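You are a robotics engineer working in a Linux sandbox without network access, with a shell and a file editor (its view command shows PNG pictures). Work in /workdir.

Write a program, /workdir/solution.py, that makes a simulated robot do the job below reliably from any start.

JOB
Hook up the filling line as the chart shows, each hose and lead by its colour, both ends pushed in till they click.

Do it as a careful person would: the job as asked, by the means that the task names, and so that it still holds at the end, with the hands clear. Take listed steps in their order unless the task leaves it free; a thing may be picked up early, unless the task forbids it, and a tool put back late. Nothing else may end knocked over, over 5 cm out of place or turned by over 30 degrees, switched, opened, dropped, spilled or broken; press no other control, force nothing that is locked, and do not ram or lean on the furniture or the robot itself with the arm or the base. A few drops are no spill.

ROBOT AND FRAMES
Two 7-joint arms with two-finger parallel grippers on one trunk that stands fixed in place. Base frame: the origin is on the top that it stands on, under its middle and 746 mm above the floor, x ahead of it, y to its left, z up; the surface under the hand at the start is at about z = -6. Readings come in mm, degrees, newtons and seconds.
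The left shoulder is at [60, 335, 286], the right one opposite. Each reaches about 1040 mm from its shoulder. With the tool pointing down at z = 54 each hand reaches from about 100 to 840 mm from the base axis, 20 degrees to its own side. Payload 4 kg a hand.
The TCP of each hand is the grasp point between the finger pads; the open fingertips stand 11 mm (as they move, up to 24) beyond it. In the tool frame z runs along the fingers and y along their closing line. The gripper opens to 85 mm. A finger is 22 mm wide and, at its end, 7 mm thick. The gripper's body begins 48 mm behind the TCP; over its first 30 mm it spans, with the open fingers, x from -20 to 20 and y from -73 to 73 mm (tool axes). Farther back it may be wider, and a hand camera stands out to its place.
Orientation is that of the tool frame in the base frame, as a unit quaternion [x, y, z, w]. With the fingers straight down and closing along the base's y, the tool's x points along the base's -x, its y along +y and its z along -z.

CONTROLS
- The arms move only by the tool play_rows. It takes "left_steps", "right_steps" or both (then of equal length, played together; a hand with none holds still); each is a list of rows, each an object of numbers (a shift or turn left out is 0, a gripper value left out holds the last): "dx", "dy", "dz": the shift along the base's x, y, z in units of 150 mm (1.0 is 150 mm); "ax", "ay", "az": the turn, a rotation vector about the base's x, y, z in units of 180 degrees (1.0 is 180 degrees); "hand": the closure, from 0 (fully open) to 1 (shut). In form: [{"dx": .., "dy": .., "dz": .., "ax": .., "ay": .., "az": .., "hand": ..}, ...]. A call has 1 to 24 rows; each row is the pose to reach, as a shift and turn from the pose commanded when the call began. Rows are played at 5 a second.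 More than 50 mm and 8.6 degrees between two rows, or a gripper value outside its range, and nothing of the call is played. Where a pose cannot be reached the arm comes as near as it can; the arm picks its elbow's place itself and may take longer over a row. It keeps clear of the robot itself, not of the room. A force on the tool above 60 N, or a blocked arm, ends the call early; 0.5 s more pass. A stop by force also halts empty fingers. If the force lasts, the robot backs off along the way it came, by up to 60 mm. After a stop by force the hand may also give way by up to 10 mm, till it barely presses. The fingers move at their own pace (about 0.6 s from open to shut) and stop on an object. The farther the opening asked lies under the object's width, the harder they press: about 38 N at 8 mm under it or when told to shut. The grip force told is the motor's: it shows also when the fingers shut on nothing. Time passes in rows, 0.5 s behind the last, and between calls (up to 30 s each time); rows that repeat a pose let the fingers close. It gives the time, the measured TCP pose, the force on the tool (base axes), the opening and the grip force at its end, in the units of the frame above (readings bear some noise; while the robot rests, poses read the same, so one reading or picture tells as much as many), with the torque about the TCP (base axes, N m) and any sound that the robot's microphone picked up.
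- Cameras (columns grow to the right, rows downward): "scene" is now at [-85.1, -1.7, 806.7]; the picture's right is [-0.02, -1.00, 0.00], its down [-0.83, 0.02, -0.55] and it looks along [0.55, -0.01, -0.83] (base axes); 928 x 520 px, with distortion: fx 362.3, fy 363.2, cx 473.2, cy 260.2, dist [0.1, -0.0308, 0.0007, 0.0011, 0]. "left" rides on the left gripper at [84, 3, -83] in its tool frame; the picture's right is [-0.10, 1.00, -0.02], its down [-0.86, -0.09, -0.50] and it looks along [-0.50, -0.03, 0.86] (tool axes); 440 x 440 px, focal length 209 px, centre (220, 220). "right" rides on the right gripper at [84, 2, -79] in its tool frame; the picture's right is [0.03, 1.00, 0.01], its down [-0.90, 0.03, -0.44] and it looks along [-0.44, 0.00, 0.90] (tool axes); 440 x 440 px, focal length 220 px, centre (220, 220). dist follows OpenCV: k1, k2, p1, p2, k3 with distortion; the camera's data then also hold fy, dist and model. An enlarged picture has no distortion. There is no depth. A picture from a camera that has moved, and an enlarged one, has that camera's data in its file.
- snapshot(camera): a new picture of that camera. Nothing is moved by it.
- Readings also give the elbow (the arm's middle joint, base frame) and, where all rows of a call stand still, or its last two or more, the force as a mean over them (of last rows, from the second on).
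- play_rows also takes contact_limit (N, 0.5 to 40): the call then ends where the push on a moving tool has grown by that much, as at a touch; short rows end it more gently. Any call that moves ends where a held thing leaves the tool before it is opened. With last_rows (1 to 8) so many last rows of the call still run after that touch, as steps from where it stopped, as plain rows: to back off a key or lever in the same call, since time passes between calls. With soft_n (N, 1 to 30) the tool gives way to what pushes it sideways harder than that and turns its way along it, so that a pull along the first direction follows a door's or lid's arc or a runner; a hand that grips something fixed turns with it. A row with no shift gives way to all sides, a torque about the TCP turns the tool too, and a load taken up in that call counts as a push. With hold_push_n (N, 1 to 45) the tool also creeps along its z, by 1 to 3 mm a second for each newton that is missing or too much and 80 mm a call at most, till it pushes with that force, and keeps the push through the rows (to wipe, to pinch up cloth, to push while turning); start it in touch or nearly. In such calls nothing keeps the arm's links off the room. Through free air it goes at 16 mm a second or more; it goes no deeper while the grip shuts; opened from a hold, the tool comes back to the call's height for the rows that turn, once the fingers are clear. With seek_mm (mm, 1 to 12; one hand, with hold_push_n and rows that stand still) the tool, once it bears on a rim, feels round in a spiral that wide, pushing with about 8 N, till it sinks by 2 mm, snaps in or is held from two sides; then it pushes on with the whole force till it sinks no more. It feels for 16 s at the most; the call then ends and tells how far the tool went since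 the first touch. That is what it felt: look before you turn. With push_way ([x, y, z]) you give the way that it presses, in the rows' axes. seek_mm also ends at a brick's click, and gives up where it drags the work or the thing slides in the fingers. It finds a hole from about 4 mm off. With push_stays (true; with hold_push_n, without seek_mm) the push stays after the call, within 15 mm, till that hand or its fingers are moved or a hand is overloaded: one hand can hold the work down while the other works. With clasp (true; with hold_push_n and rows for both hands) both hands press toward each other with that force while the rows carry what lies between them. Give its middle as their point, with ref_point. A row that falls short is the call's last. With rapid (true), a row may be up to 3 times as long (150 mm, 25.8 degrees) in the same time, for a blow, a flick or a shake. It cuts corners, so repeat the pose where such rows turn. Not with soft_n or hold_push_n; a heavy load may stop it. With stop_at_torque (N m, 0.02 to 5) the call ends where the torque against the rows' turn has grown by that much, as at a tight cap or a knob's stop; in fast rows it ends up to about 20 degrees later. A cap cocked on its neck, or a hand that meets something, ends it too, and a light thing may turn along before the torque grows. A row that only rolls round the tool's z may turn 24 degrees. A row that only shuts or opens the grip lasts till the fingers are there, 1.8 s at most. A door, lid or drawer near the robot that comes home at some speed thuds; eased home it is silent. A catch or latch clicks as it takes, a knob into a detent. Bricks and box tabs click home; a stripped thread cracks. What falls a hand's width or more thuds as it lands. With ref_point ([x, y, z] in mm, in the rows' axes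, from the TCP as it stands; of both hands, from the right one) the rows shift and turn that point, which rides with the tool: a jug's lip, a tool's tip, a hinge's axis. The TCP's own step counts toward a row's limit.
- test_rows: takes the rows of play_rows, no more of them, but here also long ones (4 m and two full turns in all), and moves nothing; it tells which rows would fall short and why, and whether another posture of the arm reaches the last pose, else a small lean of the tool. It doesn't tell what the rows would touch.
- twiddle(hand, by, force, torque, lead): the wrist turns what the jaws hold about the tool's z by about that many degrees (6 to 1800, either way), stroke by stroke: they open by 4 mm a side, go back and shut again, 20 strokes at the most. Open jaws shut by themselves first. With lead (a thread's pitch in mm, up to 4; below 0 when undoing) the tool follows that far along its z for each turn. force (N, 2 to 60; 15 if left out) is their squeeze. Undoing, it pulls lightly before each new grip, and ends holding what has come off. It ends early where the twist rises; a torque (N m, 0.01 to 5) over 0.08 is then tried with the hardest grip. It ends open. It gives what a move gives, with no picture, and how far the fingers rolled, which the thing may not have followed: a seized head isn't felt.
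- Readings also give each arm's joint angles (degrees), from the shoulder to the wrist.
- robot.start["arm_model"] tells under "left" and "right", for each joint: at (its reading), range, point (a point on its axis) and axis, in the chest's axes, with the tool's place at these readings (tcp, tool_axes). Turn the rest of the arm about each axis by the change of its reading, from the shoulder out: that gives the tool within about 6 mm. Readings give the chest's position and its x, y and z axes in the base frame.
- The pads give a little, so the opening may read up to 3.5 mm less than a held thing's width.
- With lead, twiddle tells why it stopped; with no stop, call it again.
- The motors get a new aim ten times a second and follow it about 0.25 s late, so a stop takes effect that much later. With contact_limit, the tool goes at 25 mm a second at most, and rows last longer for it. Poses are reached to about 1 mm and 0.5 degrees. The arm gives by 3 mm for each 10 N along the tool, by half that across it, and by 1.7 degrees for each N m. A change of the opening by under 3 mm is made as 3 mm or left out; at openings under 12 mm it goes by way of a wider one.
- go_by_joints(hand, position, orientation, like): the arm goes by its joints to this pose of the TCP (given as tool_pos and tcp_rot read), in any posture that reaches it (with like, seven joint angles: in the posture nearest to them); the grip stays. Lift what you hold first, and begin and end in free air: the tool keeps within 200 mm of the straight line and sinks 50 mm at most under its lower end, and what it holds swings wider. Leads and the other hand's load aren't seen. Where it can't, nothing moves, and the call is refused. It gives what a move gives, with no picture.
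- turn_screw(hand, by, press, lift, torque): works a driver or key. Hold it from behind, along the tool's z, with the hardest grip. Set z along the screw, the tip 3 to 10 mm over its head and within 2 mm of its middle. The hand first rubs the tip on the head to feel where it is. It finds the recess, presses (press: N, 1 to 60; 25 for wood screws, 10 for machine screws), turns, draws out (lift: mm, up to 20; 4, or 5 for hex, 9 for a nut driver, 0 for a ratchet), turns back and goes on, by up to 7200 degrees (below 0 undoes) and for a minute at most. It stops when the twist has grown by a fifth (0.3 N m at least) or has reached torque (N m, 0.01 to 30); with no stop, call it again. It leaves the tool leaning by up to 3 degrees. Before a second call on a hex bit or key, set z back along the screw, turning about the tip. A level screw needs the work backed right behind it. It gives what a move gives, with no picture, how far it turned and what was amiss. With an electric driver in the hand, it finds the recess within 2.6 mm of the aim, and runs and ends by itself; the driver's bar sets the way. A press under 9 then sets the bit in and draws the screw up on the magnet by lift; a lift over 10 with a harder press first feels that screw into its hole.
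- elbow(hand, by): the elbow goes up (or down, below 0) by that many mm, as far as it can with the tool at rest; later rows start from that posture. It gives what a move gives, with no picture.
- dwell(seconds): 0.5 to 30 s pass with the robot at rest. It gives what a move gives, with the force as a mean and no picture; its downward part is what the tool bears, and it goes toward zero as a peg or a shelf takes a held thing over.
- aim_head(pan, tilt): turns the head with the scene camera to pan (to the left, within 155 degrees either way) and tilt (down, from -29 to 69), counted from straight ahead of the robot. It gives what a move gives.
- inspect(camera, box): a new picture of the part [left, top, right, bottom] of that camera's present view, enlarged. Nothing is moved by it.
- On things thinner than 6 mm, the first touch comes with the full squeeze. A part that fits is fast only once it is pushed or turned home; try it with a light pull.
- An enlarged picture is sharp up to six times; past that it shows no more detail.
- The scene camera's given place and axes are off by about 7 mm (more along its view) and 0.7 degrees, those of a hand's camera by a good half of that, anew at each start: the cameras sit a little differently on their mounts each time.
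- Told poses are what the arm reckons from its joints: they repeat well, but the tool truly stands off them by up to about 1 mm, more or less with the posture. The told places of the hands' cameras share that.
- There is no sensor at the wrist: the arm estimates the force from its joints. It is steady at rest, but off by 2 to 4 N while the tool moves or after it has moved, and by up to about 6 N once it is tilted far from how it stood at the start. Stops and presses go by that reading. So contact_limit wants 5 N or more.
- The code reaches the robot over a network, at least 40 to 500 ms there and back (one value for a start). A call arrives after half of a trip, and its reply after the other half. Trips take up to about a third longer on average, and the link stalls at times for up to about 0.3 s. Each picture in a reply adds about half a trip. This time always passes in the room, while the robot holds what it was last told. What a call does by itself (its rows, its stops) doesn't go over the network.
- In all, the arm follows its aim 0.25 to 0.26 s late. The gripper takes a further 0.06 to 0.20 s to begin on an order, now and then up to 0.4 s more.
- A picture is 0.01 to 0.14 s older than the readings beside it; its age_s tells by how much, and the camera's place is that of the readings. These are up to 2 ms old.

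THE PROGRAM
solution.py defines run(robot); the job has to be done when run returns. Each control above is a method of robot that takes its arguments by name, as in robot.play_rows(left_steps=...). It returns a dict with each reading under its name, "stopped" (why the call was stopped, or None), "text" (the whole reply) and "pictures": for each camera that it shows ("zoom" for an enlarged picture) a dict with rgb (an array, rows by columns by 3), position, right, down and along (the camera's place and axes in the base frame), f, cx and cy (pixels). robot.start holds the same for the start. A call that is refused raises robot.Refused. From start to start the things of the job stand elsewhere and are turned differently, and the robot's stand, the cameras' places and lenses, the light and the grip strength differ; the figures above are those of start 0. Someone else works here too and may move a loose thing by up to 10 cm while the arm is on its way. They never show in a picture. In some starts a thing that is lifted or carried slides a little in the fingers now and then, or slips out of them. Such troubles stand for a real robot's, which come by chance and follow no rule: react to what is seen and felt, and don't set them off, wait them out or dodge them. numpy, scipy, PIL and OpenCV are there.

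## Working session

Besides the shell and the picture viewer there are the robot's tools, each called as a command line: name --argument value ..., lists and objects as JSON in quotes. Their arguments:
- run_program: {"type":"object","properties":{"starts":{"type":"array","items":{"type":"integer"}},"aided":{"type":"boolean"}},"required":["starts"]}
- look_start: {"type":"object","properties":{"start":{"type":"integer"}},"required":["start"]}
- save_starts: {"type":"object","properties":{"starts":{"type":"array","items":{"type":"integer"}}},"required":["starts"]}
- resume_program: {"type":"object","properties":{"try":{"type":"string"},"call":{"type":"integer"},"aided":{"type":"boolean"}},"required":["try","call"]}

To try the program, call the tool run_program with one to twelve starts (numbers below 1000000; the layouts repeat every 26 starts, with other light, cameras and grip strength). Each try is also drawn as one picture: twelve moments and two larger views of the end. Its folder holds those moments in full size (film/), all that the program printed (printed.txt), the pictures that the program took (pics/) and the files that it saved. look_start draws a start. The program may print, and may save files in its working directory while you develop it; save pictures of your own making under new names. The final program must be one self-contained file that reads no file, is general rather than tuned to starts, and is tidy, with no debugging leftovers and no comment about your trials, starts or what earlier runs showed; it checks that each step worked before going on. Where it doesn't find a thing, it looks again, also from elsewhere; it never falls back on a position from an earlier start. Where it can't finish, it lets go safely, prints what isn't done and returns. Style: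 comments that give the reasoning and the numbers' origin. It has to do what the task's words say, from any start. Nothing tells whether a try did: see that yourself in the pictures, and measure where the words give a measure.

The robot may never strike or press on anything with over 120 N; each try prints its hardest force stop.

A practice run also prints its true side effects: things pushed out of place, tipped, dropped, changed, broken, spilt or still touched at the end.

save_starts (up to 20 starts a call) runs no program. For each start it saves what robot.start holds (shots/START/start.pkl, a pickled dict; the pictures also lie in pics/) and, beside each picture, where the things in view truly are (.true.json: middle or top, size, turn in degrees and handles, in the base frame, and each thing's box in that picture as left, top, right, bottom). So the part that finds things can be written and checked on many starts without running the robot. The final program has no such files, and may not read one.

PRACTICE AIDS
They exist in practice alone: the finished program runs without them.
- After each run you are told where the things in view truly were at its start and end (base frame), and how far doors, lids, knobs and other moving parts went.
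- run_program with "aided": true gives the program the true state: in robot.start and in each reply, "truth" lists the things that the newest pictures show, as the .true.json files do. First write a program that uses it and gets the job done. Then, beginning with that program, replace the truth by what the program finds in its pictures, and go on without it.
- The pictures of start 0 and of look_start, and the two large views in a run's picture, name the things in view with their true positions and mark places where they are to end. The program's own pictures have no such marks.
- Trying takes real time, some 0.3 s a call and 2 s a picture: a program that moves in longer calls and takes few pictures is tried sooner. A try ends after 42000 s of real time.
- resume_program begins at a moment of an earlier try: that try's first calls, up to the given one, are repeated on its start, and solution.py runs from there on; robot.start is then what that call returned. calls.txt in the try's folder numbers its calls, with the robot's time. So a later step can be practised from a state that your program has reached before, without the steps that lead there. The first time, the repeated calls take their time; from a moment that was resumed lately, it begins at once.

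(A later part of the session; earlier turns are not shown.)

```bash
cd /workdir && cat src/j_plug.py src/k_job.py
```

```text
# ------------------------------------------------------------ taking a plug and pushing it home

def slide_along(arm, colour, hold, plug):
    """Slide the open fingers to their place beside a plug. The cord that they shove off may take
    the plug along, so they look and follow it. Gives the hold as it then is."""
    for _ in range(4):
        if not arm.glide(hold.grasp, limit=10) and length(arm.pose.pos - hold.grasp.pos) > 4:
            break
        now = measure_lying(arm, colour, plug, 28)
        if now is None:
            break
        hold, plug = hold._replace(handle=now @ plug.inverse() @ hold.handle), now
        off = arm.pose.pos - hold.grasp.pos
        if abs(off @ plug.ahead) < 2.5 and off[2] < 2:
            return hold
    raise Trouble(f"the fingers did not get beside the {colour} plug")


def approach(arm, home, axis, distance):
    """Come along the axis to that distance from the tool's pose home. Friction in the joints leaves
    the tool up to 1 mm off its aim, by the way it moves, so the aim is mended while moving forward."""
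    lack, twist = np.zeros(3), np.eye(3)
    for more in (9, 5, 2.5, 0):
        goal = home.shifted(-(distance + more) * axis)
        if not arm.glide(Pose(goal.pos + lack, twist @ goal.rot), limit=8):
            return False
        lack = lack + 0.8 * (goal.pos - arm.pose.pos)
        twist = turn(0.7 * turn_vector(goal.rot @ arm.pose.rot.T)) @ twist
    return True


def push(arm, home, axis, overrun, mouth=np.inf):
    """Push along the axis toward the tool's pose home, in short steps, till it clicks, the force is
    at its limit, the tool is past home by overrun or it is held up that far before home as the
    socket's mouth is. Then take the force off. Gives whether it clicked and the greatest force."""
    rig = arm.rig
    heard, idle, hardest, surge = len(rig.heard), arm.force, 0.0, 0.0
    slack = Pose(arm.aim.pos - arm.pose.pos, arm.aim.rot @ arm.pose.rot.T)
    # The joints give under load, and so the aim has to lead off the axis for the push to be straight.
    jacobian = arm.kin.jacobian(arm.joints)
    give = (jacobian.T * JOINT_GIVE @ jacobian)[:, :3] * np.repeat([1000, np.degrees(1)], 3)[:, None]
    log = [(arm.aim.pos, arm.aim.rot, arm.pose.pos, arm.pose.rot, arm.force, arm._read("wrist_torque"), arm.joints)]; PUSHES.append((arm.name, home.pos, axis, log)); txt = []  #dev

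    def ahead(step):
        return Pose(arm.aim.pos + step[:3], turn(step[3:]) @ arm.aim.rot)

    for _ in range(30):
        force, depth = idle - arm.force, (arm.pose.pos - home.pos) @ axis
        along = force @ axis
        hardest = max(hardest, along + surge)
        txt.append("%.1f:%.0f" % (depth, along) + ("+%.0f" % surge) * bool(surge) + "!" * ("snap" in rig.heard[heard:]))  #dev
        if along + surge > (HARDEST_PUSH if depth > -mouth else 13) or depth > overrun:
            break
        # It may click up to 2 mm before its shoulder bears; a moderate push closes that gap.
        if "snap" in rig.heard[heard:] and (depth > -1 or along > 22 or surge):
            break
        if length(arm.aim.pos - arm.pose.pos) < 28:
            aside = force - along * axis
            aside *= ramp(length(aside), 1.5, 5)  # the reading is off by 2 to 4 N
            loaded = ramp(along, 1, 6)
            step = 3 * ((1 - loaded) * np.r_[axis, 0, 0, 0] + loaded * give @ axis / (axis @ give[:3] @ axis)) - 0.5 * give @ aside
            step[3:] += 0.5 * turn_vector(home.rot @ arm.pose.rot.T)
            stroke = [ahead(step)]
        else:
            # Stretched far, the arm is too soft to hold more at rest: with its aim 35 mm ahead it
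            # counts as blocked. The rest of the force is given as a stroke that swells and ebbs.
            surge += 5
            stroke = [ahead(surge * give @ axis)] * 4 + [arm.aim]
        if not arm.glide(*stroke, step=5):
            break
        log.append((arm.aim.pos, arm.aim.rot, arm.pose.pos, arm.pose.rot, arm.force, arm._read("wrist_torque"), arm.joints))  #dev
    print("  push cap %.0f" % arm.kin.strength(arm.joints, axis), ((log[0][2] - home.pos) @ rig.line.rot)[1:].round(1), " ".join(txt), ((arm.pose.pos - home.pos) @ rig.line.rot)[1:].round(1))  #dev
    arm.glide(Pose(arm.pose.pos + slack.pos, slack.rot @ arm.pose.rot), step=8)
    return "snap" in rig.heard[heard:], min(hardest, arm.kin.strength(arm.joints, axis) + 3)


def lined_up(tool, plug, socket):
    """The tool's pose that puts the plug it holds home in the socket, turned as little as may be."""
    twist = Rot.align_vectors([socket.ahead], [plug.ahead])[0].as_matrix()
    return Pose(socket.pos + twist @ (tool.pos - plug.pos), twist @ tool.rot)


def insert(arm, colour, k, socket, held):
    """Put the plug, which is held before the socket, into it. held is the plug's pose in the
    tool's frame. Gives whether it clicked; if not, it is at least so far in that it stays."""
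    rig, shape, axis = arm.rig, SHAPES[colour], socket.ahead
    # The camera looks from behind and above, so a miss is most likely one in height.
    for aside, higher in ((0, 0), (0, 1.3), (0, -1.3), (0, 2.6), (0, -2.6), (1.3, 0), (-1.3, 0)):
        plug = arm.pose @ held
        view = rig.look(arm.name, [plug.out([-TAIL, 0, 0]), socket.pos], 10)
        plug = measure_held(Edges(view, rig.line, plug.pos), colour, plug)
        if plug is None or abs(arm.gap - 2 * shape.body) > 2.5:
            raise Trouble(f"the {colour} plug is no longer properly in the fingers")
        view.hidden[:] = 0  # the hole shows in the narrow slot between the fingers
        hole = find_socket(view, rig.line, socket.pos, SOCKETS[k].hole, 6.5, SOCKETS[k].hole + 2)
        print("  hole", None if hole is None else socket.into(hole))  #dev
        mouth = Pose(socket.pos if hole is None else hole, socket.rot) @ Pose([0, aside, higher + 0.4])
        home, held = lined_up(arm.pose, plug, mouth), arm.pose.inverse() @ plug
        if not arm.plan([home.shifted(-30 * axis), home.shifted(-4 * axis)], arm.gap, from_here=True):
            raise Trouble(f"the {colour} plug has shifted too far in the fingers")
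        if not approach(arm, home, axis, shape.nose + 3):
            raise Trouble(f"something is in the way before {SOCKETS[k].label}")
        clicked, _ = push(arm, home, axis, 2.5, shape.nose - 0.8)
        if abs(arm.gap - 2 * shape.body) > 2.5:
            raise Trouble(f"the {colour} plug slipped out of the fingers at {SOCKETS[k].label}")
        if clicked:
            return True
        standout = measure_standout(arm, colour, mouth)
        if standout is not None and standout < shape.nose - 4:
            return False
        arm.glide(home.shifted(-34 * axis), step=5)
    raise Trouble(f"the {colour} plug does not go into {SOCKETS[k].label}")


def press_home(arm, colour, socket, grip):
    """Push a plug that sits part way in by its shoulder, where the fingers can't slide. They begin
    open, beside its neck. Gives the force that it is known to have borne: the hardest if it clicked."""
    home = socket @ Pose([5 - BODY - 0.5, 0, 0]) @ grip
    standout = measure_standout(arm, colour, socket)
    if standout is None:
        return 0.0
    arm.settle(home.shifted(-(standout + 0.5) * socket.ahead), limit=8)
    arm.set_gap(0)
    clicked, force = push(arm, home, socket.ahead, 6)
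    arm.set_gap(2 * SHAPES[colour].body + 10)
    return HARDEST_PUSH if clicked else force


# -------------------------------------------------------------------------------------- the job

class Job:
    def __init__(self, robot):
        self.rig = Rig(robot)
        self.arms = list(self.rig.arms.values())
        self.survey = Survey(self.rig)
        self.wiring = None
        self.head_error = np.zeros(3)
        self.loose = []  # the newest sightings of loose plugs
        self.last_seen = {}  # colour: where its other end was
        self.visited = []  # (colour, place, whether a plug was there) of each attempt
        self.snags = []  # where the fingers came down in vain since they last took something
        self.attempts = {colour: 0 for colour in COLOURS}  # since one of its ends last went in
        self.lost = {colour: 0 for colour in COLOURS}  # how often a search for it found nothing
        self.doubtful = set()  # the sockets that have to be looked at before anything else is done
        self.pops = 0

    # --- getting to know the place

    def park(self, but=None):
        for arm in self.arms:
            if arm is not but:
                arm.park()

    def look_at(self, target, distance, headings=range(0, 360, 45), leans=(-15, 5, 25, 45)):
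        """Bring the hand that gets there most easily to see the target, from as steep as it can and
        best within a right angle of the first heading."""
        best = None
        for arm, heading, (rank, lean) in itertools.product(self.arms, headings, enumerate(leans)):
            tool = viewing_pose(arm, target, self.rig.line.heading + heading, lean, distance)
            sight = np.linspace(tool.out(arm.mount.pos), target, 12)[:-2]
            if self.rig.room_distance(sight).min() > 0 and all(
                    to_segment(sight, a, b).min() > r for a, b, r in MAST + arm.capsules()[:2] + arm.other.capsules()[:2]):
                plan, dislike = arm.plan([tool], arm.gap), 2 * rank + 12 * (abs(wrap(heading - headings[0])) > 100)
                if plan and (best is None or plan[0] + dislike < best[0]):
                    best = (plan[0] + dislike, arm, tool)
        if best is None:
            return self.look_at(target, distance + 100, headings, leans) if distance < 450 else None
        self.park(but=best[1])
        best[1].rise()
        return best[1] if best[1].go(best[2]) else None

    def find_devices(self):
        rig = self.rig
        rig.line = find_line(rig.head)
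        for arm in self.arms:
            arm.set_gap(TRAVEL_GAP)
        self.park()
        for pan in (0.0, -35.0, 35.0, -70.0, 70.0):
            rig.call("aim_head", pan=pan, tilt=55.0)
            by_head = rig.line = find_line(rig.look("scene"))
            if by_head is not None:
                break
        else:
            raise Trouble("the row of devices is not in sight")
        for arm in self.arms:
            self.survey.measure(arm)
            arm.park()
        # The hands have now placed the row exactly; that tells how far the head's camera is off.
        middle = SOCKET_PLACES.mean(0)
        true, ray = rig.line.out(middle) - rig.head.pose.pos, by_head.out(middle) - rig.head.pose.pos
        self.head_error = true - ray * true[2] / ray[2]
        save_survey(rig)  #dev

    def find_wiring(self):
        rig = self.rig
        corners = chart_grid(rig.line)[[0, 0, -1, -1], [0, -1, 0, -1]]
        self.wiring = read_chart(rig.look("scene", corners), rig.line)
        for distance in (330, 400, 280):
            if self.wiring is None:
                arm = self.look_at(rig.line.out([140, -290, 290]), distance, (0, -25, 25), (55, 40))
                self.wiring = arm and read_chart(rig.look(arm.name, corners), rig.line)
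        if self.wiring is None:
            raise Trouble("the chart can't be read")

    # --- choosing the next plug

    def open_sockets(self, colour):
        return [k for k in self.wiring[colour] if k not in self.rig.plugged]

    def map_of(self, views, slack=2.0):
        return BenchMap(self.rig, views, slack, [self.colour_of(k) for k in self.rig.plugged], self.snags)

    def take_in(self, bench):
        """Put what a new map shows in place of older sightings there."""
        wanted = [colour for colour in COLOURS if self.open_sockets(colour)]
        # Once a search has failed, fainter sightings count too. The end that is in its socket doesn't.
        new = [seen for colour in wanted for seen in bench.plugs(colour, 0.25 if self.lost[colour] else 0.45) if all(
            to_segment(self.survey.socket(k).out([-20, 0, 0]), bench.eye, seen.pose.pos) > 25
            for k in self.wiring[colour] if k in self.rig.plugged)]
        around = lattice(np.eye(3)[:2], (-50, -15, 20), (-20, 20))
        self.loose = new + [old for old in self.loose if old.colour in wanted and not bench.shows(old.pose.out(around))
                            and all(seen.colour != old.colour or length(seen.pose.pos - old.pose.pos) > 40 for seen in new)]
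        return new

    def overview(self):
        self.park()
        views = [self.rig.look("scene", self.rig.line.out(lattice(np.eye(3)[:2], (0, -420), ends)), 10)
                 for ends in ((250, -330), (-300, -880))]
        for view in views:
            view.pose = view.pose.shifted(self.head_error)
        bench = self.map_of(views, slack=4)
        self.take_in(bench)
        save_map(bench, self.loose)  #dev
        return bench

    def search(self, colour):
        """Look with the hands for a plug that the head doesn't see, first where its cord led."""
        line = self.rig.line
        places = list(line.out(lattice(np.eye(3)[:2], (-80, -290), np.linspace(100, -820, 5))))
        if colour in self.last_seen:
            places = [self.last_seen[colour]] + sorted(places, key=lambda place: length(place - self.last_seen[colour]))
        anchor = self.anchor(colour)
        for place in places:
            arm = (anchor is None or length(place - anchor) < SHAPES[colour].reach + 100) and self.look_at(place, 280)
            if arm:
                bench = self.map_of([self.rig.look(arm.name)])
                if any(seen.colour == colour and self.is_real(seen) for seen in self.take_in(bench)):
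                    return bench
        self.lost[colour] += 1
        raise Trouble(f"a {colour} plug is not to be found")

    def visits(self, seen):
        """For each earlier attempt at a sighting's place: whether a plug was there."""
        return [there for colour, place, there in self.visited if colour == seen.colour and length(place - seen.pose.pos) < 25]

    def is_real(self, seen):
        """A faint sighting that came to nothing twice is no plug."""
        return self.visits(seen).count(False) < (4 if seen.score > 0.7 else 2)

    def anchor(self, colour):
        """Where the cord bends off behind its plug that is in a socket; None while both ends are loose."""
        fast = [k for k in self.wiring[colour] if k in self.rig.plugged]
        return self.survey.socket(fast[0]).out(KNEE) if fast else None

    def destination(self, seen):
        """A plug's socket, and the turn toward it that leaves the cord in a plain bow, without a
        loop: clockwise for its left end, the other way for its right end."""
        line, anchor = self.rig.line, self.anchor(seen.colour)
        root = seen.path[-1] if anchor is None else anchor
        chord = (bearing(seen.pose.pos - root) - line.heading) % 360
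        k = self.open_sockets(seen.colour)[0 if chord < 180 else -1]
        heading = chord + wrap(seen.pose.heading - line.heading - chord)
        return k, (0 if k == self.wiring[seen.colour][0] else 360) - heading
< truncated lines 274-287 >
...colour for colour in seen.under if self.attempts[seen.colour] < 2
                and not self.open_sockets(colour) and self.fences_in(colour, seen)]

    def next_colour(self):
        """Finish a cord that is begun. Else take one that lies on top, that will hang over no loose
        plug and that is near the devices, for it is then drawn across no other."""
        wanted = [colour for colour in COLOURS if self.open_sockets(colour)]
        sure = [seen for seen in self.loose if seen.score > 0.6]
        under = {(seen.colour, other) for seen in sure for other in seen.under}

        def cost(colour):
            return (-10 * (self.anchor(colour) is not None) + 2.5 * max(self.attempts[colour] - 3, 0) + 15 * self.lost[colour]
                    + 4 * any((colour, other) in under and (other, colour) not in under for other in wanted)
                    + 2 * sum(int(self.in_bow(colour, seen.pose.pos)) + self.fences_in(colour, seen)
                              for seen in sure if seen.colour != colour)
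                    - np.mean([self.rig.line.into(seen.path)[:, 0].mean() for seen in sure if seen.colour == colour] or [-500]) / 100)

        return min(wanted, key=cost)

    def hookup_move(self, bench, seen):
        """How to hook a plug up as it lies. After a failure only a bare landing will do, after three none."""
        turn_of = len(self.visits(seen)) % 4
        places = landings(bench, seen.colour, seen.pose, SHAPES[seen.colour].body, turn_of == 0) if turn_of < 3 else []
        return plan_hookup(self.rig, seen.colour, seen.pose, places, *self.destination(seen), self.anchor(seen.colour))

    def other_end(self, seen):
        """Where the cord's other plug will lie once this one is in its socket."""
        shape, socket = SHAPES[seen.colour], self.survey.socket(self.destination(seen)[0])
        onward = unit(seen.path[-1] - seen.path[max(len(seen.path) - 8, 0)])
        place = seen.path[-1] + onward * (shape.reach + TAIL - 5 * len(seen.path))
        root = socket.out([-70, 0, -SOCKET_HEIGHT])
        if length(place - root) < shape.reach:
            return Pose.aimed(place, bearing(onward))
        return Pose.aimed(root + unit(place - root) * shape.reach, bearing(place - root))

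    def next_plug(self):
        bench = self.overview()
        colour = self.next_colour()
        if not any(seen.colour == colour and self.is_real(seen) for seen in self.loose):
            bench = self.search(colour)
        ranked = []
        for seen in self.loose:
            if seen.colour == colour and self.is_real(seen):
                move = self.hookup_move(bench, seen)
                cost = (20 if move is None else move.cost) + 30 * ramp(seen.score, 0.75, 0.45) + 10 * len(self.visits(seen))
                cost -= 30 * bool(self.traps(seen))
                if self.anchor(colour) is None:
                    other_socket = sum(self.wiring[colour]) - self.destination(seen)[0]
                    cost += 2 * awkwardness(self.rig, bench, colour, self.other_end(seen), other_socket)
                ranked.append((cost, seen, move))
        print("NEXT", colour, [(round(c), self.rig.line.into(s.pose.pos)[:2].round().tolist(), m and m.arm.name) for c, s, m in ranked], "call", len(REC.log) - 1)  #dev
        return min(ranked, key=lambda entry: entry[0])[1:]

    # --- handling a plug

    def go_over(self, move):
        self.park(but=move.arm)
        if abs(move.arm.joints - move.posture).max() > 6:
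            move.arm.travel(move.posture, move.hold.over(LOOK))

    def examine(self, seen, move):
        """Look at a plug from close by. Gives a map of its surroundings and a new, exact sighting."""
        for _ in range(3):
            if move is not None:
                self.go_over(move)
            facing = seen.pose.heading - self.rig.line.heading  # faced the other way, the fingers hide its cord
            arm = move.arm if move is not None else self.look_at(seen.pose.pos, 230, facing + np.arange(0, 360, 45))
            if arm is None:
                break
            bench = self.map_of([self.rig.look(arm.name)])
            near = [new for new in self.take_in(bench) if new.colour == seen.colour and length(new.pose.pos - seen.pose.pos) < 140]
            save_map(bench, near)  #dev
            before, seen = seen, min(near, key=lambda new: length(new.pose.pos - seen.pose.pos) - 100 * new.score, default=seen)
            in_view = length(seen.pose.pos - before.pose.pos) < 50
            # Its outline may show a plug where its colour doesn't.
            plug = measure_lying(arm, seen.colour, seen.pose, 8 if near else 18) if in_view else None
            if plug is not None:
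                return bench, seen._replace(pose=plug)
            if not near:
                break
            move = None
        raise Trouble(f"the {seen.colour} plug is not where it was seen")

    def take(self, move, seen):
        """Take a plug, after a last look, or its cord. Gives the handle's pose in the tool's frame."""
        arm, hold, colour = move.arm, move.hold, seen.colour
        self.go_over(move)
        self.snags.append(((hold.handle @ PINCH).out([hold.slide, 0, 0]), hold.opening))
        if not arm.glide(hold.over(80), gap=hold.opening) or not arm.glide(hold.over(HOVER), limit=8):
            raise Trouble(f"the hand met something over the {colour} cord")
        if hold.radius == SHAPES[colour].body:
            plug = measure_lying(arm, colour, seen.pose)
            if plug is None:
                raise Trouble(f"the {colour} plug has moved")
            hold = hold._replace(handle=plug @ seen.pose.inverse() @ hold.handle)
        if not arm.glide(hold.over(18), hold.over(0), limit=6):
            arm.glide(hold.over(0), limit=8)  # so light a touch may be only the reading's error
        if arm.pose.pos[2] > hold.grasp.pos[2] + 2.5:
            raise Trouble(f"a finger came down on something beside the {colour} cord")
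        if hold.slide:
            hold = slide_along(arm, colour, hold, plug)
        tilt = abs(hold.grasp.rot[2, 1])
        if tilt > 0.2:  # so slanted, the pads get past the plug's middle only with one finger on the bench
            arm.set_gap(2 * hold.radius + 3)
            arm.glide(arm.aim.shifted(8 * tilt * arm.aim.rot[:, 2]), limit=8)
        held = arm.pose.inverse() @ hold.handle
        arm.set_gap(0)
        print("  took", arm.name, "gap", arm.gap, "grip", arm._read("grip_force"), "off", hold.handle.into(arm.pose.pos) - hold.handle.into(hold.grasp.pos))  #dev
        # A plug reads its own width; a soft cord reads less, down to nothing.
        least = -1.8 if hold.radius == SHAPES[colour].body else -4.5
        if hold.opening < SWEEP and not least < arm.gap - 2 * hold.radius < min(1.8, hold.radius / 4):
            raise Trouble(f"the fingers did not close on the {colour} cord alone")
        self.snags.clear()
        # The closing fingers centre the plug and set it straight between them.
        ahead = unit(held.ahead * (1, 0, 1))
        return Pose(held.pos * (1, 0, 1), np.array([ahead, (0, 1, 0), np.cross(ahead, (0, 1, 0))]).T)

    def tow_move(self, bench, seen, traps):
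        rng = self.rig.rng if self.attempts[seen.colour] > 2 else None
        among_bows = any(not self.open_sockets(colour) and self.in_bow(colour, seen.pose.pos) for colour in COLOURS)
        return plan_tow(self.rig, bench, seen, *self.destination(seen), self.anchor(seen.colour), among_bows, traps, rng)

    def tow(self, seen, move):
        if move is None:
            raise Trouble(f"no hand can get at the {seen.colour} plug")
        print("  TOW", move.arm.name, "r", move.hold.radius, describe(move, self.rig), self.traps(seen))  #dev
        self.take(move, seen)
        self.loose = [other for other in self.loose if other.colour != seen.colour or length(other.pose.pos - seen.pose.pos) > 40]
        self.last_seen[seen.colour] = move.hold.way[-1].pos
        move.arm.glide(*move.hold.tools, limit=10)

    def hook_up(self, seen, move):
        arm, hold, colour, k = move.arm, move.hold, seen.colour, self.destination(seen)[0]
        socket = self.survey.socket(k)
        print("  HOOK", arm.name, SOCKETS[k].label, "swing", round(self.destination(seen)[1]), describe(move, self.rig))  #dev
        held = self.take(move, seen)
        if self.anchor(colour) is None:
            self.last_seen[colour] = self.other_end(seen).pos
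        self.loose = [other for other in self.loose if other.colour != colour]
        # A plug that is home holds about 30 N, so a cord that catches stops the arm well before.
        arrived = arm.glide(*hold.tools[:-3], limit=12)
        if arrived:
            arm.brace(hold.tools[-3:], USUAL_PUSH * socket.ahead)
        if not arrived or not arm.glide(*hold.tools[-3:-1], limit=12):
            raise Trouble(f"the {colour} cord caught, or its plug slipped out, on the way")
        self.doubtful.add(k)  # if the fingers lose the plug now, it may fall or stay in the socket
        clicked = insert(arm, colour, k, socket, held)
        self.rig.plugged[k] = False
        arm.set_gap(2 * hold.radius + 10)
        self.judge(arm, colour, k, HARDEST_PUSH if clicked else 0.0)

    def judge(self, arm, colour, k, force):
        """Note what a hand sees in a socket after a push with that force: nothing, a plug that stands
        out, or one that is home. Short of its click it stands out by 2 to 3 mm, and the camera errs
        by up to 1.5, so the picture counts for more the weaker the push was."""
        socket = self.survey.socket(k)
        self.doubtful.discard(k)
        firm, standout = force > USUAL_PUSH - 4, measure_standout(arm, colour, socket)
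        if standout is not None:
            self.rig.plugged[k] = firm and standout < (2.3 if force > HARDEST_PUSH - 4 else 1.3)
        elif find_socket(self.rig.look(arm.name, socket.pos, 20), self.rig.line, socket.pos, SOCKETS[k].hole, 5) is not None:
            self.rig.plugged.pop(k, None)
        else:
            self.rig.plugged[k] = firm
        print("  JUDGE", SOCKETS[k].label, self.rig.plugged.get(k))  #dev

    def colour_of(self, k):
        return next(colour for colour in COLOURS if k in self.wiring[colour])

    def push_again(self, k):
        """Go back to a plug that sits in its socket but isn't home."""
        colour, socket = self.colour_of(k), self.survey.socket(k)
        radius = SHAPES[colour].body
        del self.rig.plugged[k]  # so that it is no obstacle to the hand
        try:
            neck = socket @ Pose([-BODY, 0, 0])
            grips = [(lean / 5 + abs(roll) / 7, Pose.aimed([0, 0, 0], 0, 0, roll) @ grip_frame(radius, lean, 0, 0))
                     for lean in (10, 20) for roll in (0, -15, 15, -30, 30)]
            move = cheapest_move(self.arms, [(penalty, Hold(neck, radius, grip, 2 * radius + 10, 0, [neck @ Pose([10, 0, 0])]))
                                             for penalty, grip in grips], HARDEST_PUSH * socket.ahead)
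            if move is None:
                raise Trouble(f"no hand reaches {SOCKETS[k].label}")
            print("  AGAIN", move.arm.name, SOCKETS[k].label, describe(move, self.rig))  #dev
            self.go_over(move)
            if not move.arm.glide(move.hold.over(HOVER), move.hold.grasp, gap=move.hold.opening, limit=8):
                raise Trouble(f"the hand met something at {SOCKETS[k].label}")
            force = press_home(move.arm, colour, socket, move.hold.grip)
        finally:
            self.rig.plugged[k] = False
        self.judge(move.arm, colour, k, force)

    def check_sockets(self, numbers):
        for k in sorted(numbers):
            arm = self.look_at(self.survey.socket(k).out([-15, 0, 0]), 200, (0, -25, 25, -50, 50), (10, 20, 35))
            self.doubtful.discard(k)
            if arm is not None:
                self.judge(arm, self.colour_of(k), k, HARDEST_PUSH if self.rig.plugged.get(k) else 0.0)

    def clear_hands(self):
        """Lay down whatever a hand still holds, let go and lift the hands off the work."""
        line = self.rig.line
        for arm in self.arms:
            if 2 < arm.gap < 19:
                tips = line.into(arm.pose.out([0, 0, fingertip(arm.gap)]))
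                if tips[2] > 25:
                    arm.glide(arm.aim.shifted(min(-120 - tips[0], 0) * line.ahead), limit=10)
                if tips[2] > 8:
                    arm.glide(arm.aim.shifted((5 - tips[2]) * UP), limit=6)
            if arm.gap < 19:
                arm.set_gap(24)
            arm.rise()

    def work_on_next_plug(self):
        (seen, move), bench = self.next_plug(), None
        try:
            bench, seen = self.examine(seen, move)
            freeing = self.traps(seen) and self.tow_move(bench, seen, self.traps(seen))
            hookup = not freeing and self.hookup_move(bench, seen)
            if hookup:
                self.hook_up(seen, hookup)
            else:
                self.tow(seen, freeing or self.tow_move(bench, seen, []))
        finally:
            self.attempts[seen.colour] += 1
            self.visited.append((seen.colour, seen.pose.pos, bench is not None))
        if hookup:
            self.attempts[seen.colour] = 0

    def unfinished(self):
        return [k for k in range(len(SOCKETS)) if not self.rig.plugged.get(k)]

    def work(self):
        self.find_devices()
        self.find_wiring()
        pushes = [0] * len(SOCKETS)
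        for _ in range(60):  # twelve plugs, and room for mishaps
            half_in = [k for k, home in self.rig.plugged.items() if not home and pushes[k] < 3]
            if self.rig.heard.count("pop") > self.pops:  # a plug has come out somewhere
                self.pops = self.rig.heard.count("pop")
                self.doubtful.update(self.rig.plugged)
            try:
                if self.doubtful:
                    self.check_sockets(self.doubtful)
                elif half_in:
                    pushes[half_in[0]] += 1
                    self.push_again(half_in[0])
                elif any(self.open_sockets(colour) and self.lost[colour] < 3 for colour in COLOURS):
                    self.work_on_next_plug()
                else:
                    before = dict(self.rig.plugged)
                    self.check_sockets(range(len(SOCKETS)))
                    if self.rig.plugged == before:
                        return
            except (Trouble, self.rig.robot.Refused) as trouble:
                print(f"Trying again, since {trouble}.")
            self.clear_hands()


def run(robot):
    job = Job(robot)
    for step in (job.work, job.clear_hands, job.park):
        try:
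            step()
        except (Trouble, robot.Refused) as trouble:
            print(f"Stopped, since {trouble}.")
    final_picture(job)  #dev
    missing = [SOCKETS[k].label for k in job.unfinished()]
    print(f"Not done: {', '.join(missing)}." if missing else "All twelve ends are home as the chart shows.")
```

```bash
cd /workdir && cat src/a_head.py src/h_fit.py src/c_line.py
```

```text
"""Hook up the filling line as its chart shows.

The head camera finds the row of devices and the loose cords. The hand cameras read the chart
and measure the sockets. Each plug is then measured from close by, taken by its body, carried to
its socket, measured again in the fingers and pushed straight in till it clicks.

Lengths are in mm, angles in degrees, forces in newtons, all in the base frame unless told.
"""
import itertools
from collections import namedtuple

import cv2
import numpy as np
from scipy import ndimage
from scipy.optimize import least_squares, minimize
from scipy.spatial.transform import Rotation as Rot

HANDS = ("left", "right")
UP = np.array([0.0, 0.0, 1.0])
COLOURS = ("red", "yellow", "blue", "green", "white", "black")


class Trouble(Exception):
    """A step did not work; the message says which."""


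# ------------------------------------------------------------------------------ small geometry

def wrap(deg):
    return (deg + 180.0) % 360.0 - 180.0


def unit(v):
    v = np.asarray(v, float)
    return v / np.maximum(np.linalg.norm(v, axis=-1, keepdims=True), 1e-9)


def length(v):
    return np.linalg.norm(v, axis=-1)


def spin(axis, deg):
    """Rotation matrices (stacked like deg) about the axis 'x', 'y' or 'z'."""
    c, s = np.cos(np.radians(deg)), np.sin(np.radians(deg))
    i, j, k = {"x": (1, 2, 0), "y": (2, 0, 1), "z": (0, 1, 2)}[axis]
    m = np.zeros(np.shape(deg) + (3, 3))
    m[..., i, i] = m[..., j, j] = c
    m[..., j, i], m[..., i, j], m[..., k, k] = s, -s, 1.0
    return m


def turn(rotvec):
    return Rot.from_rotvec(rotvec, degrees=True).as_matrix()


def turn_vector(matrix):
    return Rot.from_matrix(matrix).as_rotvec(degrees=True)


def bearing(v):
    return float(np.degrees(np.arctan2(v[1], v[0])))


def lattice(ways, *spans):
    """All shifts that are made of one step from each span, along the matching way."""
    return np.array(list(itertools.product(*spans))) @ np.array(ways)


class Pose:
    """A frame: its origin and its axes (the columns of rot). a @ b chains two of them."""

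    def __init__(self, pos, rot=np.eye(3)):
        self.pos, self.rot = np.array(pos, float), np.array(rot, float)

    @classmethod
    def aimed(cls, pos, heading, rise=0.0, roll=0.0):
        """A frame whose x points to that heading and rises by that angle."""
        return cls(pos, spin("z", heading) @ spin("y", -rise) @ spin("x", roll))

    def __matmul__(self, other):
        return Pose(self.out(other.pos), self.rot @ other.rot)

    def inverse(self):
        return Pose(-self.pos @ self.rot, self.rot.T)

    def out(self, points):
        return np.asarray(points, float) @ self.rot.T + self.pos

    def into(self, points):
        return (np.asarray(points, float) - self.pos) @ self.rot

    def shifted(self, by):
        return Pose(self.pos + by, self.rot)

    @property
    def ahead(self):
        return self.rot[:, 0]

    @property
    def heading(self):
        return bearing(self.ahead)

    @property
    def rise(self):
        return float(np.degrees(np.arcsin(np.clip(self.rot[2, 0], -1, 1))))


# ----------------------------------------------------------------- measuring a plug from close by

def lathe(colour):
    """A plug's profile from its cord to its tip: (x, radius, number of the paint from there on)."""
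    s = SHAPES[colour]
    hose = s.cord > 3  # its coupler has a white ferrule and a black seal; a lead has a boot
    seal = [(5.3, s.pin, 2), (6.55, s.pin, 1)] if hose else []
    return np.array([(-TAIL - 1, s.cord, 0), (-TAIL, s.cord, hose), (-TAIL, s.cord + 0.4, hose), (-BODY, 4.85, 0),
                     (-BODY, 0.75 * s.body, 0), (3 - BODY, s.body, 0), (-1, s.body, 0), (0, s.body - 1, 0), (0, s.pin, 1),
                     *seal, (s.nose - 2.8, s.pin, 1), (s.nose, 0.55 * s.pin, 1), (s.nose, 0, 1)], float)


def outline(colour, plug, eye):
    """Points on the edges that a plug shows to an eye, and the edges' directions there."""
    x, r, paint = lathe(colour).T
    e = plug.into(eye)
    frame = plug @ Pose(np.zeros(3), spin("x", np.degrees(np.arctan2(e[2], e[1]))))  # its y toward the eye
    e = frame.into(eye)
    dx, dr = np.diff(x), np.diff(r)
    # A band of the profile faces the eye where the cosine of the angle round the axis is over this.
    edge_on = (dx * r[:-1] + dr * (e[0] - x[:-1])) / np.maximum(dx * e[1], 1e-6)
    points, ways = [], []
    for k in range(len(dx)):
        if dx[k] > 1.9 and abs(edge_on[k]) < 1:
            for angle, share in itertools.product(np.arccos(edge_on[k]) * np.array([-1, 1]), np.arange(1, dx[k] - 0.7, 1.5) / dx[k]):
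                out = np.array([0, np.cos(angle), np.sin(angle)])
                points.append([x[k] + share * dx[k], 0, 0] + (r[k] + share * dr[k]) * out)
                ways.append([dx[k], 0, 0] + dr[k] * out)
        for angle in np.linspace(0, 2 * np.pi, 2 * int(2 * r[k] + 2) if k else 0, endpoint=False):
            before, after = np.cos(angle) > edge_on[k - 1:k + 1]
            if before != after or before and paint[k - 1] != paint[k]:
                points.append([x[k], r[k] * np.cos(angle), r[k] * np.sin(angle)])
                ways.append([0, -np.sin(angle), np.cos(angle)])
    points, ways = np.array(points), unit(ways)
    sight = points[:, None] + unit(e - points)[:, None] * np.arange(0.4, 40, 0.5)[:, None]
    free = (length(sight[..., 1:]) > np.interp(sight[..., 0], x, r, 0, 0) - 0.03).all(1)
    return frame.out(points[free]), ways[free] @ frame.rot.T


class Edges:
    """The colour edges of an enlarged picture, to which a plug's outline is fitted."""

    def __init__(self, view, line, near):
        self.view, self.line, self.scale = view, line, float(view.pixels_per_mm(near))
        # Dividing by the brightness round it makes an edge as strong in shadow as in light.
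        light = view.rgb.astype(np.float32) + 10
        self.level = cv2.GaussianBlur(light.mean(-1), (0, 0), 2.5)
        image = 2 * light - light.mean(-1, keepdims=True)  # hue counts double, as shading has none
        self.slopes = {}
        for name, blur in (("coarse", max(0.45 * self.scale, 1.0)), ("fine", 1.2)):
            smooth = cv2.GaussianBlur(image, (0, 0), blur)
            self.slopes[name] = [cv2.Sobel(smooth, -1, *axis, scale=np.hypot(blur, 1) / 8) for axis in ((1, 0), (0, 1))]

    def hide_hoses(self, but):
        """Mark the other hoses, which may hang across a plug that lies on the bench."""
        rgb = cv2.blur(self.view.rgb, (5, 5)) + 1.0
        paleness = rgb.min(-1)  # cords and fingers may fill most of the picture, but the palest quarter is bench
        shares = tints(rgb / np.median(rgb[paleness >= np.percentile(paleness, 75)], axis=0))
        hoses = np.any([shares[name] > 0.7 for name in COLOURS[:4] if name != but], 0).astype(np.uint8)
        self.view.hidden |= cv2.dilate(hoses, np.ones((3, 3)), iterations=int(self.scale / 2) + 1)

    def contour(self, colour, plug):
        """The outline's points that aren't hidden or in a socket, with their normals."""
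        points, ways = outline(colour, plug, self.view.pose.pos)
        keep = self.view.sample(points[None])[1][0] & (distance_to_line(self.line.into(points)) > 0.3)
        along = unit(self.view.project(points + 0.1 * ways) - self.view.project(points))
        return points[keep], (along[:, ::-1] * (1, -1))[keep]

    def strength(self, kind, uv, normals):
        """The change of colour along the normals at these pixels, and the brightness there."""
        uv = np.clip(uv, -10, 1e4).astype(np.float32)
        across = sum(cv2.remap(slope, uv, None, cv2.INTER_LINEAR) * normals[:, k, None] for k, slope in enumerate(self.slopes[kind]))
        return length(across), cv2.remap(self.level, uv, None, cv2.INTER_LINEAR, borderValue=1e6)

    def scan(self, colour, plugs, shifts):
        """The best of these poses, each tried with all these shifts."""
        best = (-1.0, plugs[0])
        for plug in plugs:
            points, normals = self.contour(colour, plug)
            if len(points) > 10:
                strength = np.divide(*self.strength("coarse", self.view.project(points + shifts[:, None]), normals))
                score = (strength / (strength + 0.25)).mean(1)
                if score.max() > best[0]:
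                    best = (score.max(), plug.shifted(shifts[score.argmax()]))
        return best[1]

    def matches(self, colour, plug, reach):
        """For each point of the outline: its normal, the pixel of the edge near it and that edge's weight."""
        points, normals = self.contour(colour, plug)
        if not len(points):
            return points, normals, normals, np.zeros(0)
        offsets = np.linspace(-1, 1, 41) * max(reach * self.scale, 2.5)
        uv = self.view.project(points) + offsets[:, None, None] * normals
        change, level = self.strength("fine", uv, normals)
        peaks = (change / level)[1:-1] * (change[1:-1] >= np.maximum(change[:-2], change[2:]))
        best = (peaks / (peaks + 0.25) * (1 - 0.5 * (offsets[1:-1, None] / offsets[-1]) ** 2)).argmax(0)
        each = np.arange(len(points))
        return points, normals, uv[best + 1, each], ramp(peaks[best, each], 0.04, 0.15)


def nudged(plug, by):
    """A plug shifted along its own axes and turned about its middle, up and then to the left."""
    return plug @ Pose.aimed(np.subtract(by[:3], [BODY / 2, 0, 0]), by[4], by[3]) @ Pose([BODY / 2, 0, 0])


def fit_plug(colour, edges, plug, expected, doubt):
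    """Draw a plug's pose onto the edges. What they leave open stays as expected, within the doubt
    (three shifts, two turns). Gives the pose and the share of its outline that lies on an edge."""
    middle = np.array([-BODY / 2, 0, 0])
    for reach in (1.5, 1.0, 0.7, 0.5):
        points, normals, uv, weights = edges.matches(colour, plug, reach)
        own = plug.into(points)

        def gaps(pose):
            return ((edges.view.project(pose.out(own)) - uv) * normals).sum(1) / edges.scale

        def misfit(by):
            pose = nudged(plug, by)
            miss = gaps(pose) * weights / 0.25
            off = np.r_[expected.into(pose.out(middle)) - middle, np.degrees(pose.ahead @ expected.rot)[:0:-1]]
            return np.r_[miss / (1 + 2 * miss ** 2) ** 0.35, off / doubt]  # a false edge counts for little

        plug = nudged(plug, least_squares(misfit, np.zeros(5), max_nfev=10).x)
    return plug, (weights * (abs(gaps(plug)) < 0.4)).sum() / max(len(weights), 20)


def enlarged(arm, colour, plug, margin):
    ends = plug.out([(-TAIL, 0, 0), (SHAPES[colour].nose, 0, 0)])
    return Edges(arm.rig.look(arm.name, ends, margin), arm.rig.line, plug.pos)


def measure_lying(arm, colour, rough, play=8):
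    """The pose of a loose plug from the hand's camera; None if no plug lies about there, within
    that play along its axis."""
    edges = enlarged(arm, colour, rough, play + 6)
    edges.hide_hoses(but=colour)
    rest = arm.rig.bench + SHAPES[colour].body
    sight = edges.view.pose.pos - rough.pos
    sight /= sight[2]
    flat = Pose.aimed(rough.pos + (rest - rough.pos[2]) * sight, rough.heading)
    # Most plugs lie flat and as the map shows. A slanting view puts the map far off, and a plug may
    # be propped on a cord or hang from its own; the search widens to these cases.
    for heights, rises, swings, more in (([rough.pos[2] - rest], [rough.rise], 16, 0), ([0], [0], 48, 8),
                                         ((0, 7, 15, 25, 36), (-36, -24, -12, 0, 12, 24), 16, 0)):
        turned = [nudged(flat, [0, 0, 0, rise, swing]) for rise in rises for swing in range(-swings, swings + 1, 4)]
        shifts = lattice([*flat.rot.T[:2], sight], *(np.arange(-span - more, span + more + 0.1, 0.8) for span in (play, 4.8)), heights)
        plug, support = fit_plug(colour, edges, edges.scan(colour, turned, shifts), flat, (30, 30, 12, 15, 30))
        print("  lying", colour, P(plug), round(plug.pos[2] - rest, 1), round(support, 2))  #dev
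        if support > 0.6:
            # Only its size in the picture tells its height, and that errs by some percent of the
            # distance. Within that, it rests on the bench: flat, or tilted on its lower end.
            lift = plug.out([(0, 0, 0), (3 - BODY, 0, 0)])[:, 2].min() - rest
            if lift > 0.06 * (edges.view.pose.pos[2] - rest):
                return plug
            if abs(plug.rise) > 6:
                return plug.shifted(-lift * sight)
            return fit_plug(colour, edges, plug, flat, (30, 30, 0.1, 0.5, 30))[0]
    return None


def measure_held(edges, colour, expected):
    """The pose of the plug in the fingers, where it may have slid or tipped; None if it isn't seen.
    It is taken to have tipped only if that fits clearly better."""
    best, least = None, 0.35
    for sinks, tips, doubt in (([0], [0], (3, 1, 0.6, 0.8, 0.5)), (range(-8, 7, 2), range(-40, 41, 4), (6, 1, 3, 12, 0.5))):
        shifts = lattice(expected.rot.T, np.arange(-10, 10.1, 0.5), np.linspace(-1.5, 1.5, 5), sinks)
        first = edges.scan(colour, [nudged(expected, [0, 0, 0, tip, 0]) for tip in tips], shifts)
        plug, support = fit_plug(colour, edges, first, expected, doubt)
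        print("  held", P(expected.inverse() @ plug), round(support, 2))  #dev
        if support > least:
            best, least = plug, support + 0.15
        if support > 0.7:
            break
    return best


def find_disc(edges, socket):
    """The socket as this picture shows it, by the rim of its grey disc round the plug. In an unlike
    posture the arm's reckoning differs from the survey's by up to 4 mm."""
    eye = socket.into(edges.view.pose.pos)
    angles = np.arctan2(eye[2], eye[1]) + np.linspace(-1.7, 1.7, 35)
    rim = socket.out(DISC * np.stack([0 * angles, np.cos(angles), np.sin(angles)], -1))
    normals = unit(np.gradient(edges.view.project(rim), axis=0))[:, ::-1] * (1, -1)
    shifts = lattice(socket.rot.T[1:], np.linspace(-3, 3, 31), np.linspace(-6, 6, 61))
    strength = np.divide(*edges.strength("fine", edges.view.project(rim + shifts[:, None]), normals))
    score = (strength / (strength + 0.05)).mean(1)
    print("  disc", shifts[score.argmax()] @ socket.rot, round(score.max(), 2))  #dev
    return socket.shifted(shifts[score.argmax()])


def measure_standout(arm, colour, socket):
    """How far the body of the plug in a socket stands off the device; None if no plug is seen there."""
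    edges = enlarged(arm, colour, socket @ Pose([-5, 0, 0]), 12)
    socket = find_disc(edges, socket)
    shifts = lattice(socket.rot.T[:2], np.arange(-SHAPES[colour].nose, 2.1, 0.4), np.linspace(-1, 1, 5))
    plug, support = fit_plug(colour, edges, edges.scan(colour, [socket @ Pose([-0.5, 0, 0])], shifts), socket, (10, 1, 0.2, 1, 2))
    print("  standout", P(socket.inverse() @ plug), round(support, 2))  #dev
    return -socket.into(plug.pos)[0] if support > 0.4 else None


# ---------------------------------------------------------------------------- the row of devices

# The line's frame: origin on the bench under the urn's socket, x into the devices, y to the left
# of one who faces them. These are the devices' own sizes, measured in pictures; they say where to
# look and what to keep clear of. Each socket's true place is measured before it is used.
# name: (left edge, right edge, depth, height, colour)
DEVICES = {
    "URN": (28, -28, 65, 80, "black"),
    "FILTER": (-75, -175, 96, 80, "blue"),
    "PUMP": (-190, -435, 118, 80, "white"),
    "NOZZLES": (-445, -548, 40, 80, "green"),
    "SWITCH": (-562, -627, 72, 80, "yellow"),
    "BATTERY": (-637, -707, 137, 90, "black"),
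}
# Taller things as boxes (near, far, right, left, height): the pump's heads, the filter's cartridge,
# the nozzles' stand, the start button and the chart.
TALL = [(30, 100, -340, -200, 110), (20, 80, -152, -98, 180), (55, 140, -540, -450, 165),
        (15, 55, -615, -575, 105), (150, 330, -550, -30, 420)]
URN_AXIS, URN_RADIUS, URN_HEIGHT = (110.0, 0.0), 78.0, 305.0
WALL = 330.0

# The sockets in the order of the chart and of the row: (label, place along the row, hole's radius).
Socket = namedtuple("Socket", "label y hole")
SOCKETS = [Socket("URN OUT", 0, 4.5), Socket("FILTER IN", -100, 4.5), Socket("FILTER OUT", -150, 4.5),
           Socket("PUMP IN", -220, 4.5), Socket("PUMP A", -265, 4.5), Socket("PUMP B", -310, 4.5),
           Socket("PUMP START", -360, 2.25), Socket("PUMP POWER", -405, 3.25),
           Socket("NOZZLES A", -475, 4.5), Socket("NOZZLES B", -520, 4.5),
           Socket("SWITCH START", -590, 2.25), Socket("BATTERY POWER", -665, 3.25)]
SOCKET_HEIGHT = 45.7
SOCKET_PLACES = np.array([(0.0, s.y, SOCKET_HEIGHT) for s in SOCKETS])


def distance_to_line(p):
    """From points in the line's frame to the nearest device, the chart or the wall."""
    x, y, z = p[..., 0], p[..., 1], p[..., 2]
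    beside_urn = np.hypot(x - URN_AXIS[0], y - URN_AXIS[1]) - URN_RADIUS
    nearest = np.minimum(WALL - x, np.hypot(np.maximum(beside_urn, 0), np.maximum(z - URN_HEIGHT, 0)))
    for near, far, right, left, height in TALL + [(0, d, r, l, h) for l, r, d, h, _ in DEVICES.values()]:
        nearest = np.minimum(nearest, np.sqrt((x - np.clip(x, near, far)) ** 2 + (y - np.clip(y, right, left)) ** 2
                                              + np.maximum(z - height, 0) ** 2))
    return nearest


def find_line(view):
    """The line's frame to about 20 mm, from the run of the devices' colours; None if not seen."""
    cell, top = 5.0, 80.0
    axis = np.arange(-1100, 1100, cell)
    x, y = np.meshgrid(axis, axis, indexing="ij")
    rgb, shown = view.sample(np.stack([x, y, np.full_like(x, top)], -1))
    bench = np.median(rgb[shown & (np.hypot(x, y) < 400)], axis=0)
    maps = {name: cv2.GaussianBlur(m * shown, (0, 0), 1.2) for name, m in tints(rgb / bench).items()}
    spots = [(colour, np.array([(d, a, z) for a in np.linspace(left - 6, right + 6, 7) for d, z in (
        (0, 4), (0, 30), (6, height), (depth - 16, height), (depth - 4, height))]))
             for left, right, depth, height, colour in DEVICES.values()]

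    def match(origins, heading):
        shares = []
        for colour, spot in spots:
            ray = np.pad(origins, ((0, 0), (0, 1)))[:, None] + spot @ spin("z", heading).T - view.pose.pos
            on_map = view.pose.pos[:2] + ray[..., :2] * (top - view.pose.pos[2]) / ray[..., 2:]
            shares.append(ndimage.map_coordinates(maps[colour], ((on_map - axis[0]) / cell).T, order=1).mean(0))
        return np.mean(shares, axis=0)

    # The filter is the only broad blue thing, so every heading is tried round such places.
    blue = np.argwhere(cv2.blur(maps["blue"], (5, 5))[::2, ::2] > 0.7) * 2 * cell + axis[0]
    if not len(blue):
        return None
    tries = []
    for heading in range(-180, 180, 2):
        origins = blue - spin("z", heading)[:2, :2] @ (12, -125)
        scores = match(origins, heading)
        tries.append((scores.max(), *origins[scores.argmax()], heading))
    first = np.array(max(tries)[1:])
    best = minimize(lambda p: -match(p[None, :2], p[2])[0], first, method="Nelder-Mead",
                    options={"initial_simplex": first + np.vstack([np.zeros(3), np.diag([10, 10, 2])])})
    return Pose.aimed([*best.x[:2], 0.0], best.x[2]) if -best.fun > 0.4 else None
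```

```bash
cd /workdir && ls runs/041_start6020 | head -30; ls runs/041_start6020/film; tail -40 runs/041_start6020/printed.txt | cut -c1-250; cat runs/041_start6020/*.txt | grep -n -i "coupler" | head -30 | cut -c1-250
```

```text
calls.txt
film
film.png
final.png
log.pkl
log.txt
map040.jpg
map043.jpg
map116.jpg
map119.jpg
map163.jpg
map166.jpg
map198.jpg
map201.jpg
map231.jpg
map234.jpg
map265.jpg
map268.jpg
map296.jpg
map304.jpg
map375.jpg
map378.jpg
map411.jpg
map414.jpg
map447.jpg
map450.jpg
map481.jpg
map489.jpg
map521.jpg
map524.jpg
00_0s.png
01_28s.png
02_72s.png
03_112s.png
04_156s.png
05_221s.png
06_352s.png
07_501s.png
08_658s.png
09_770s.png
10_900s.png
11_1006s.png
All twelve ends are home as the chart shows.
```

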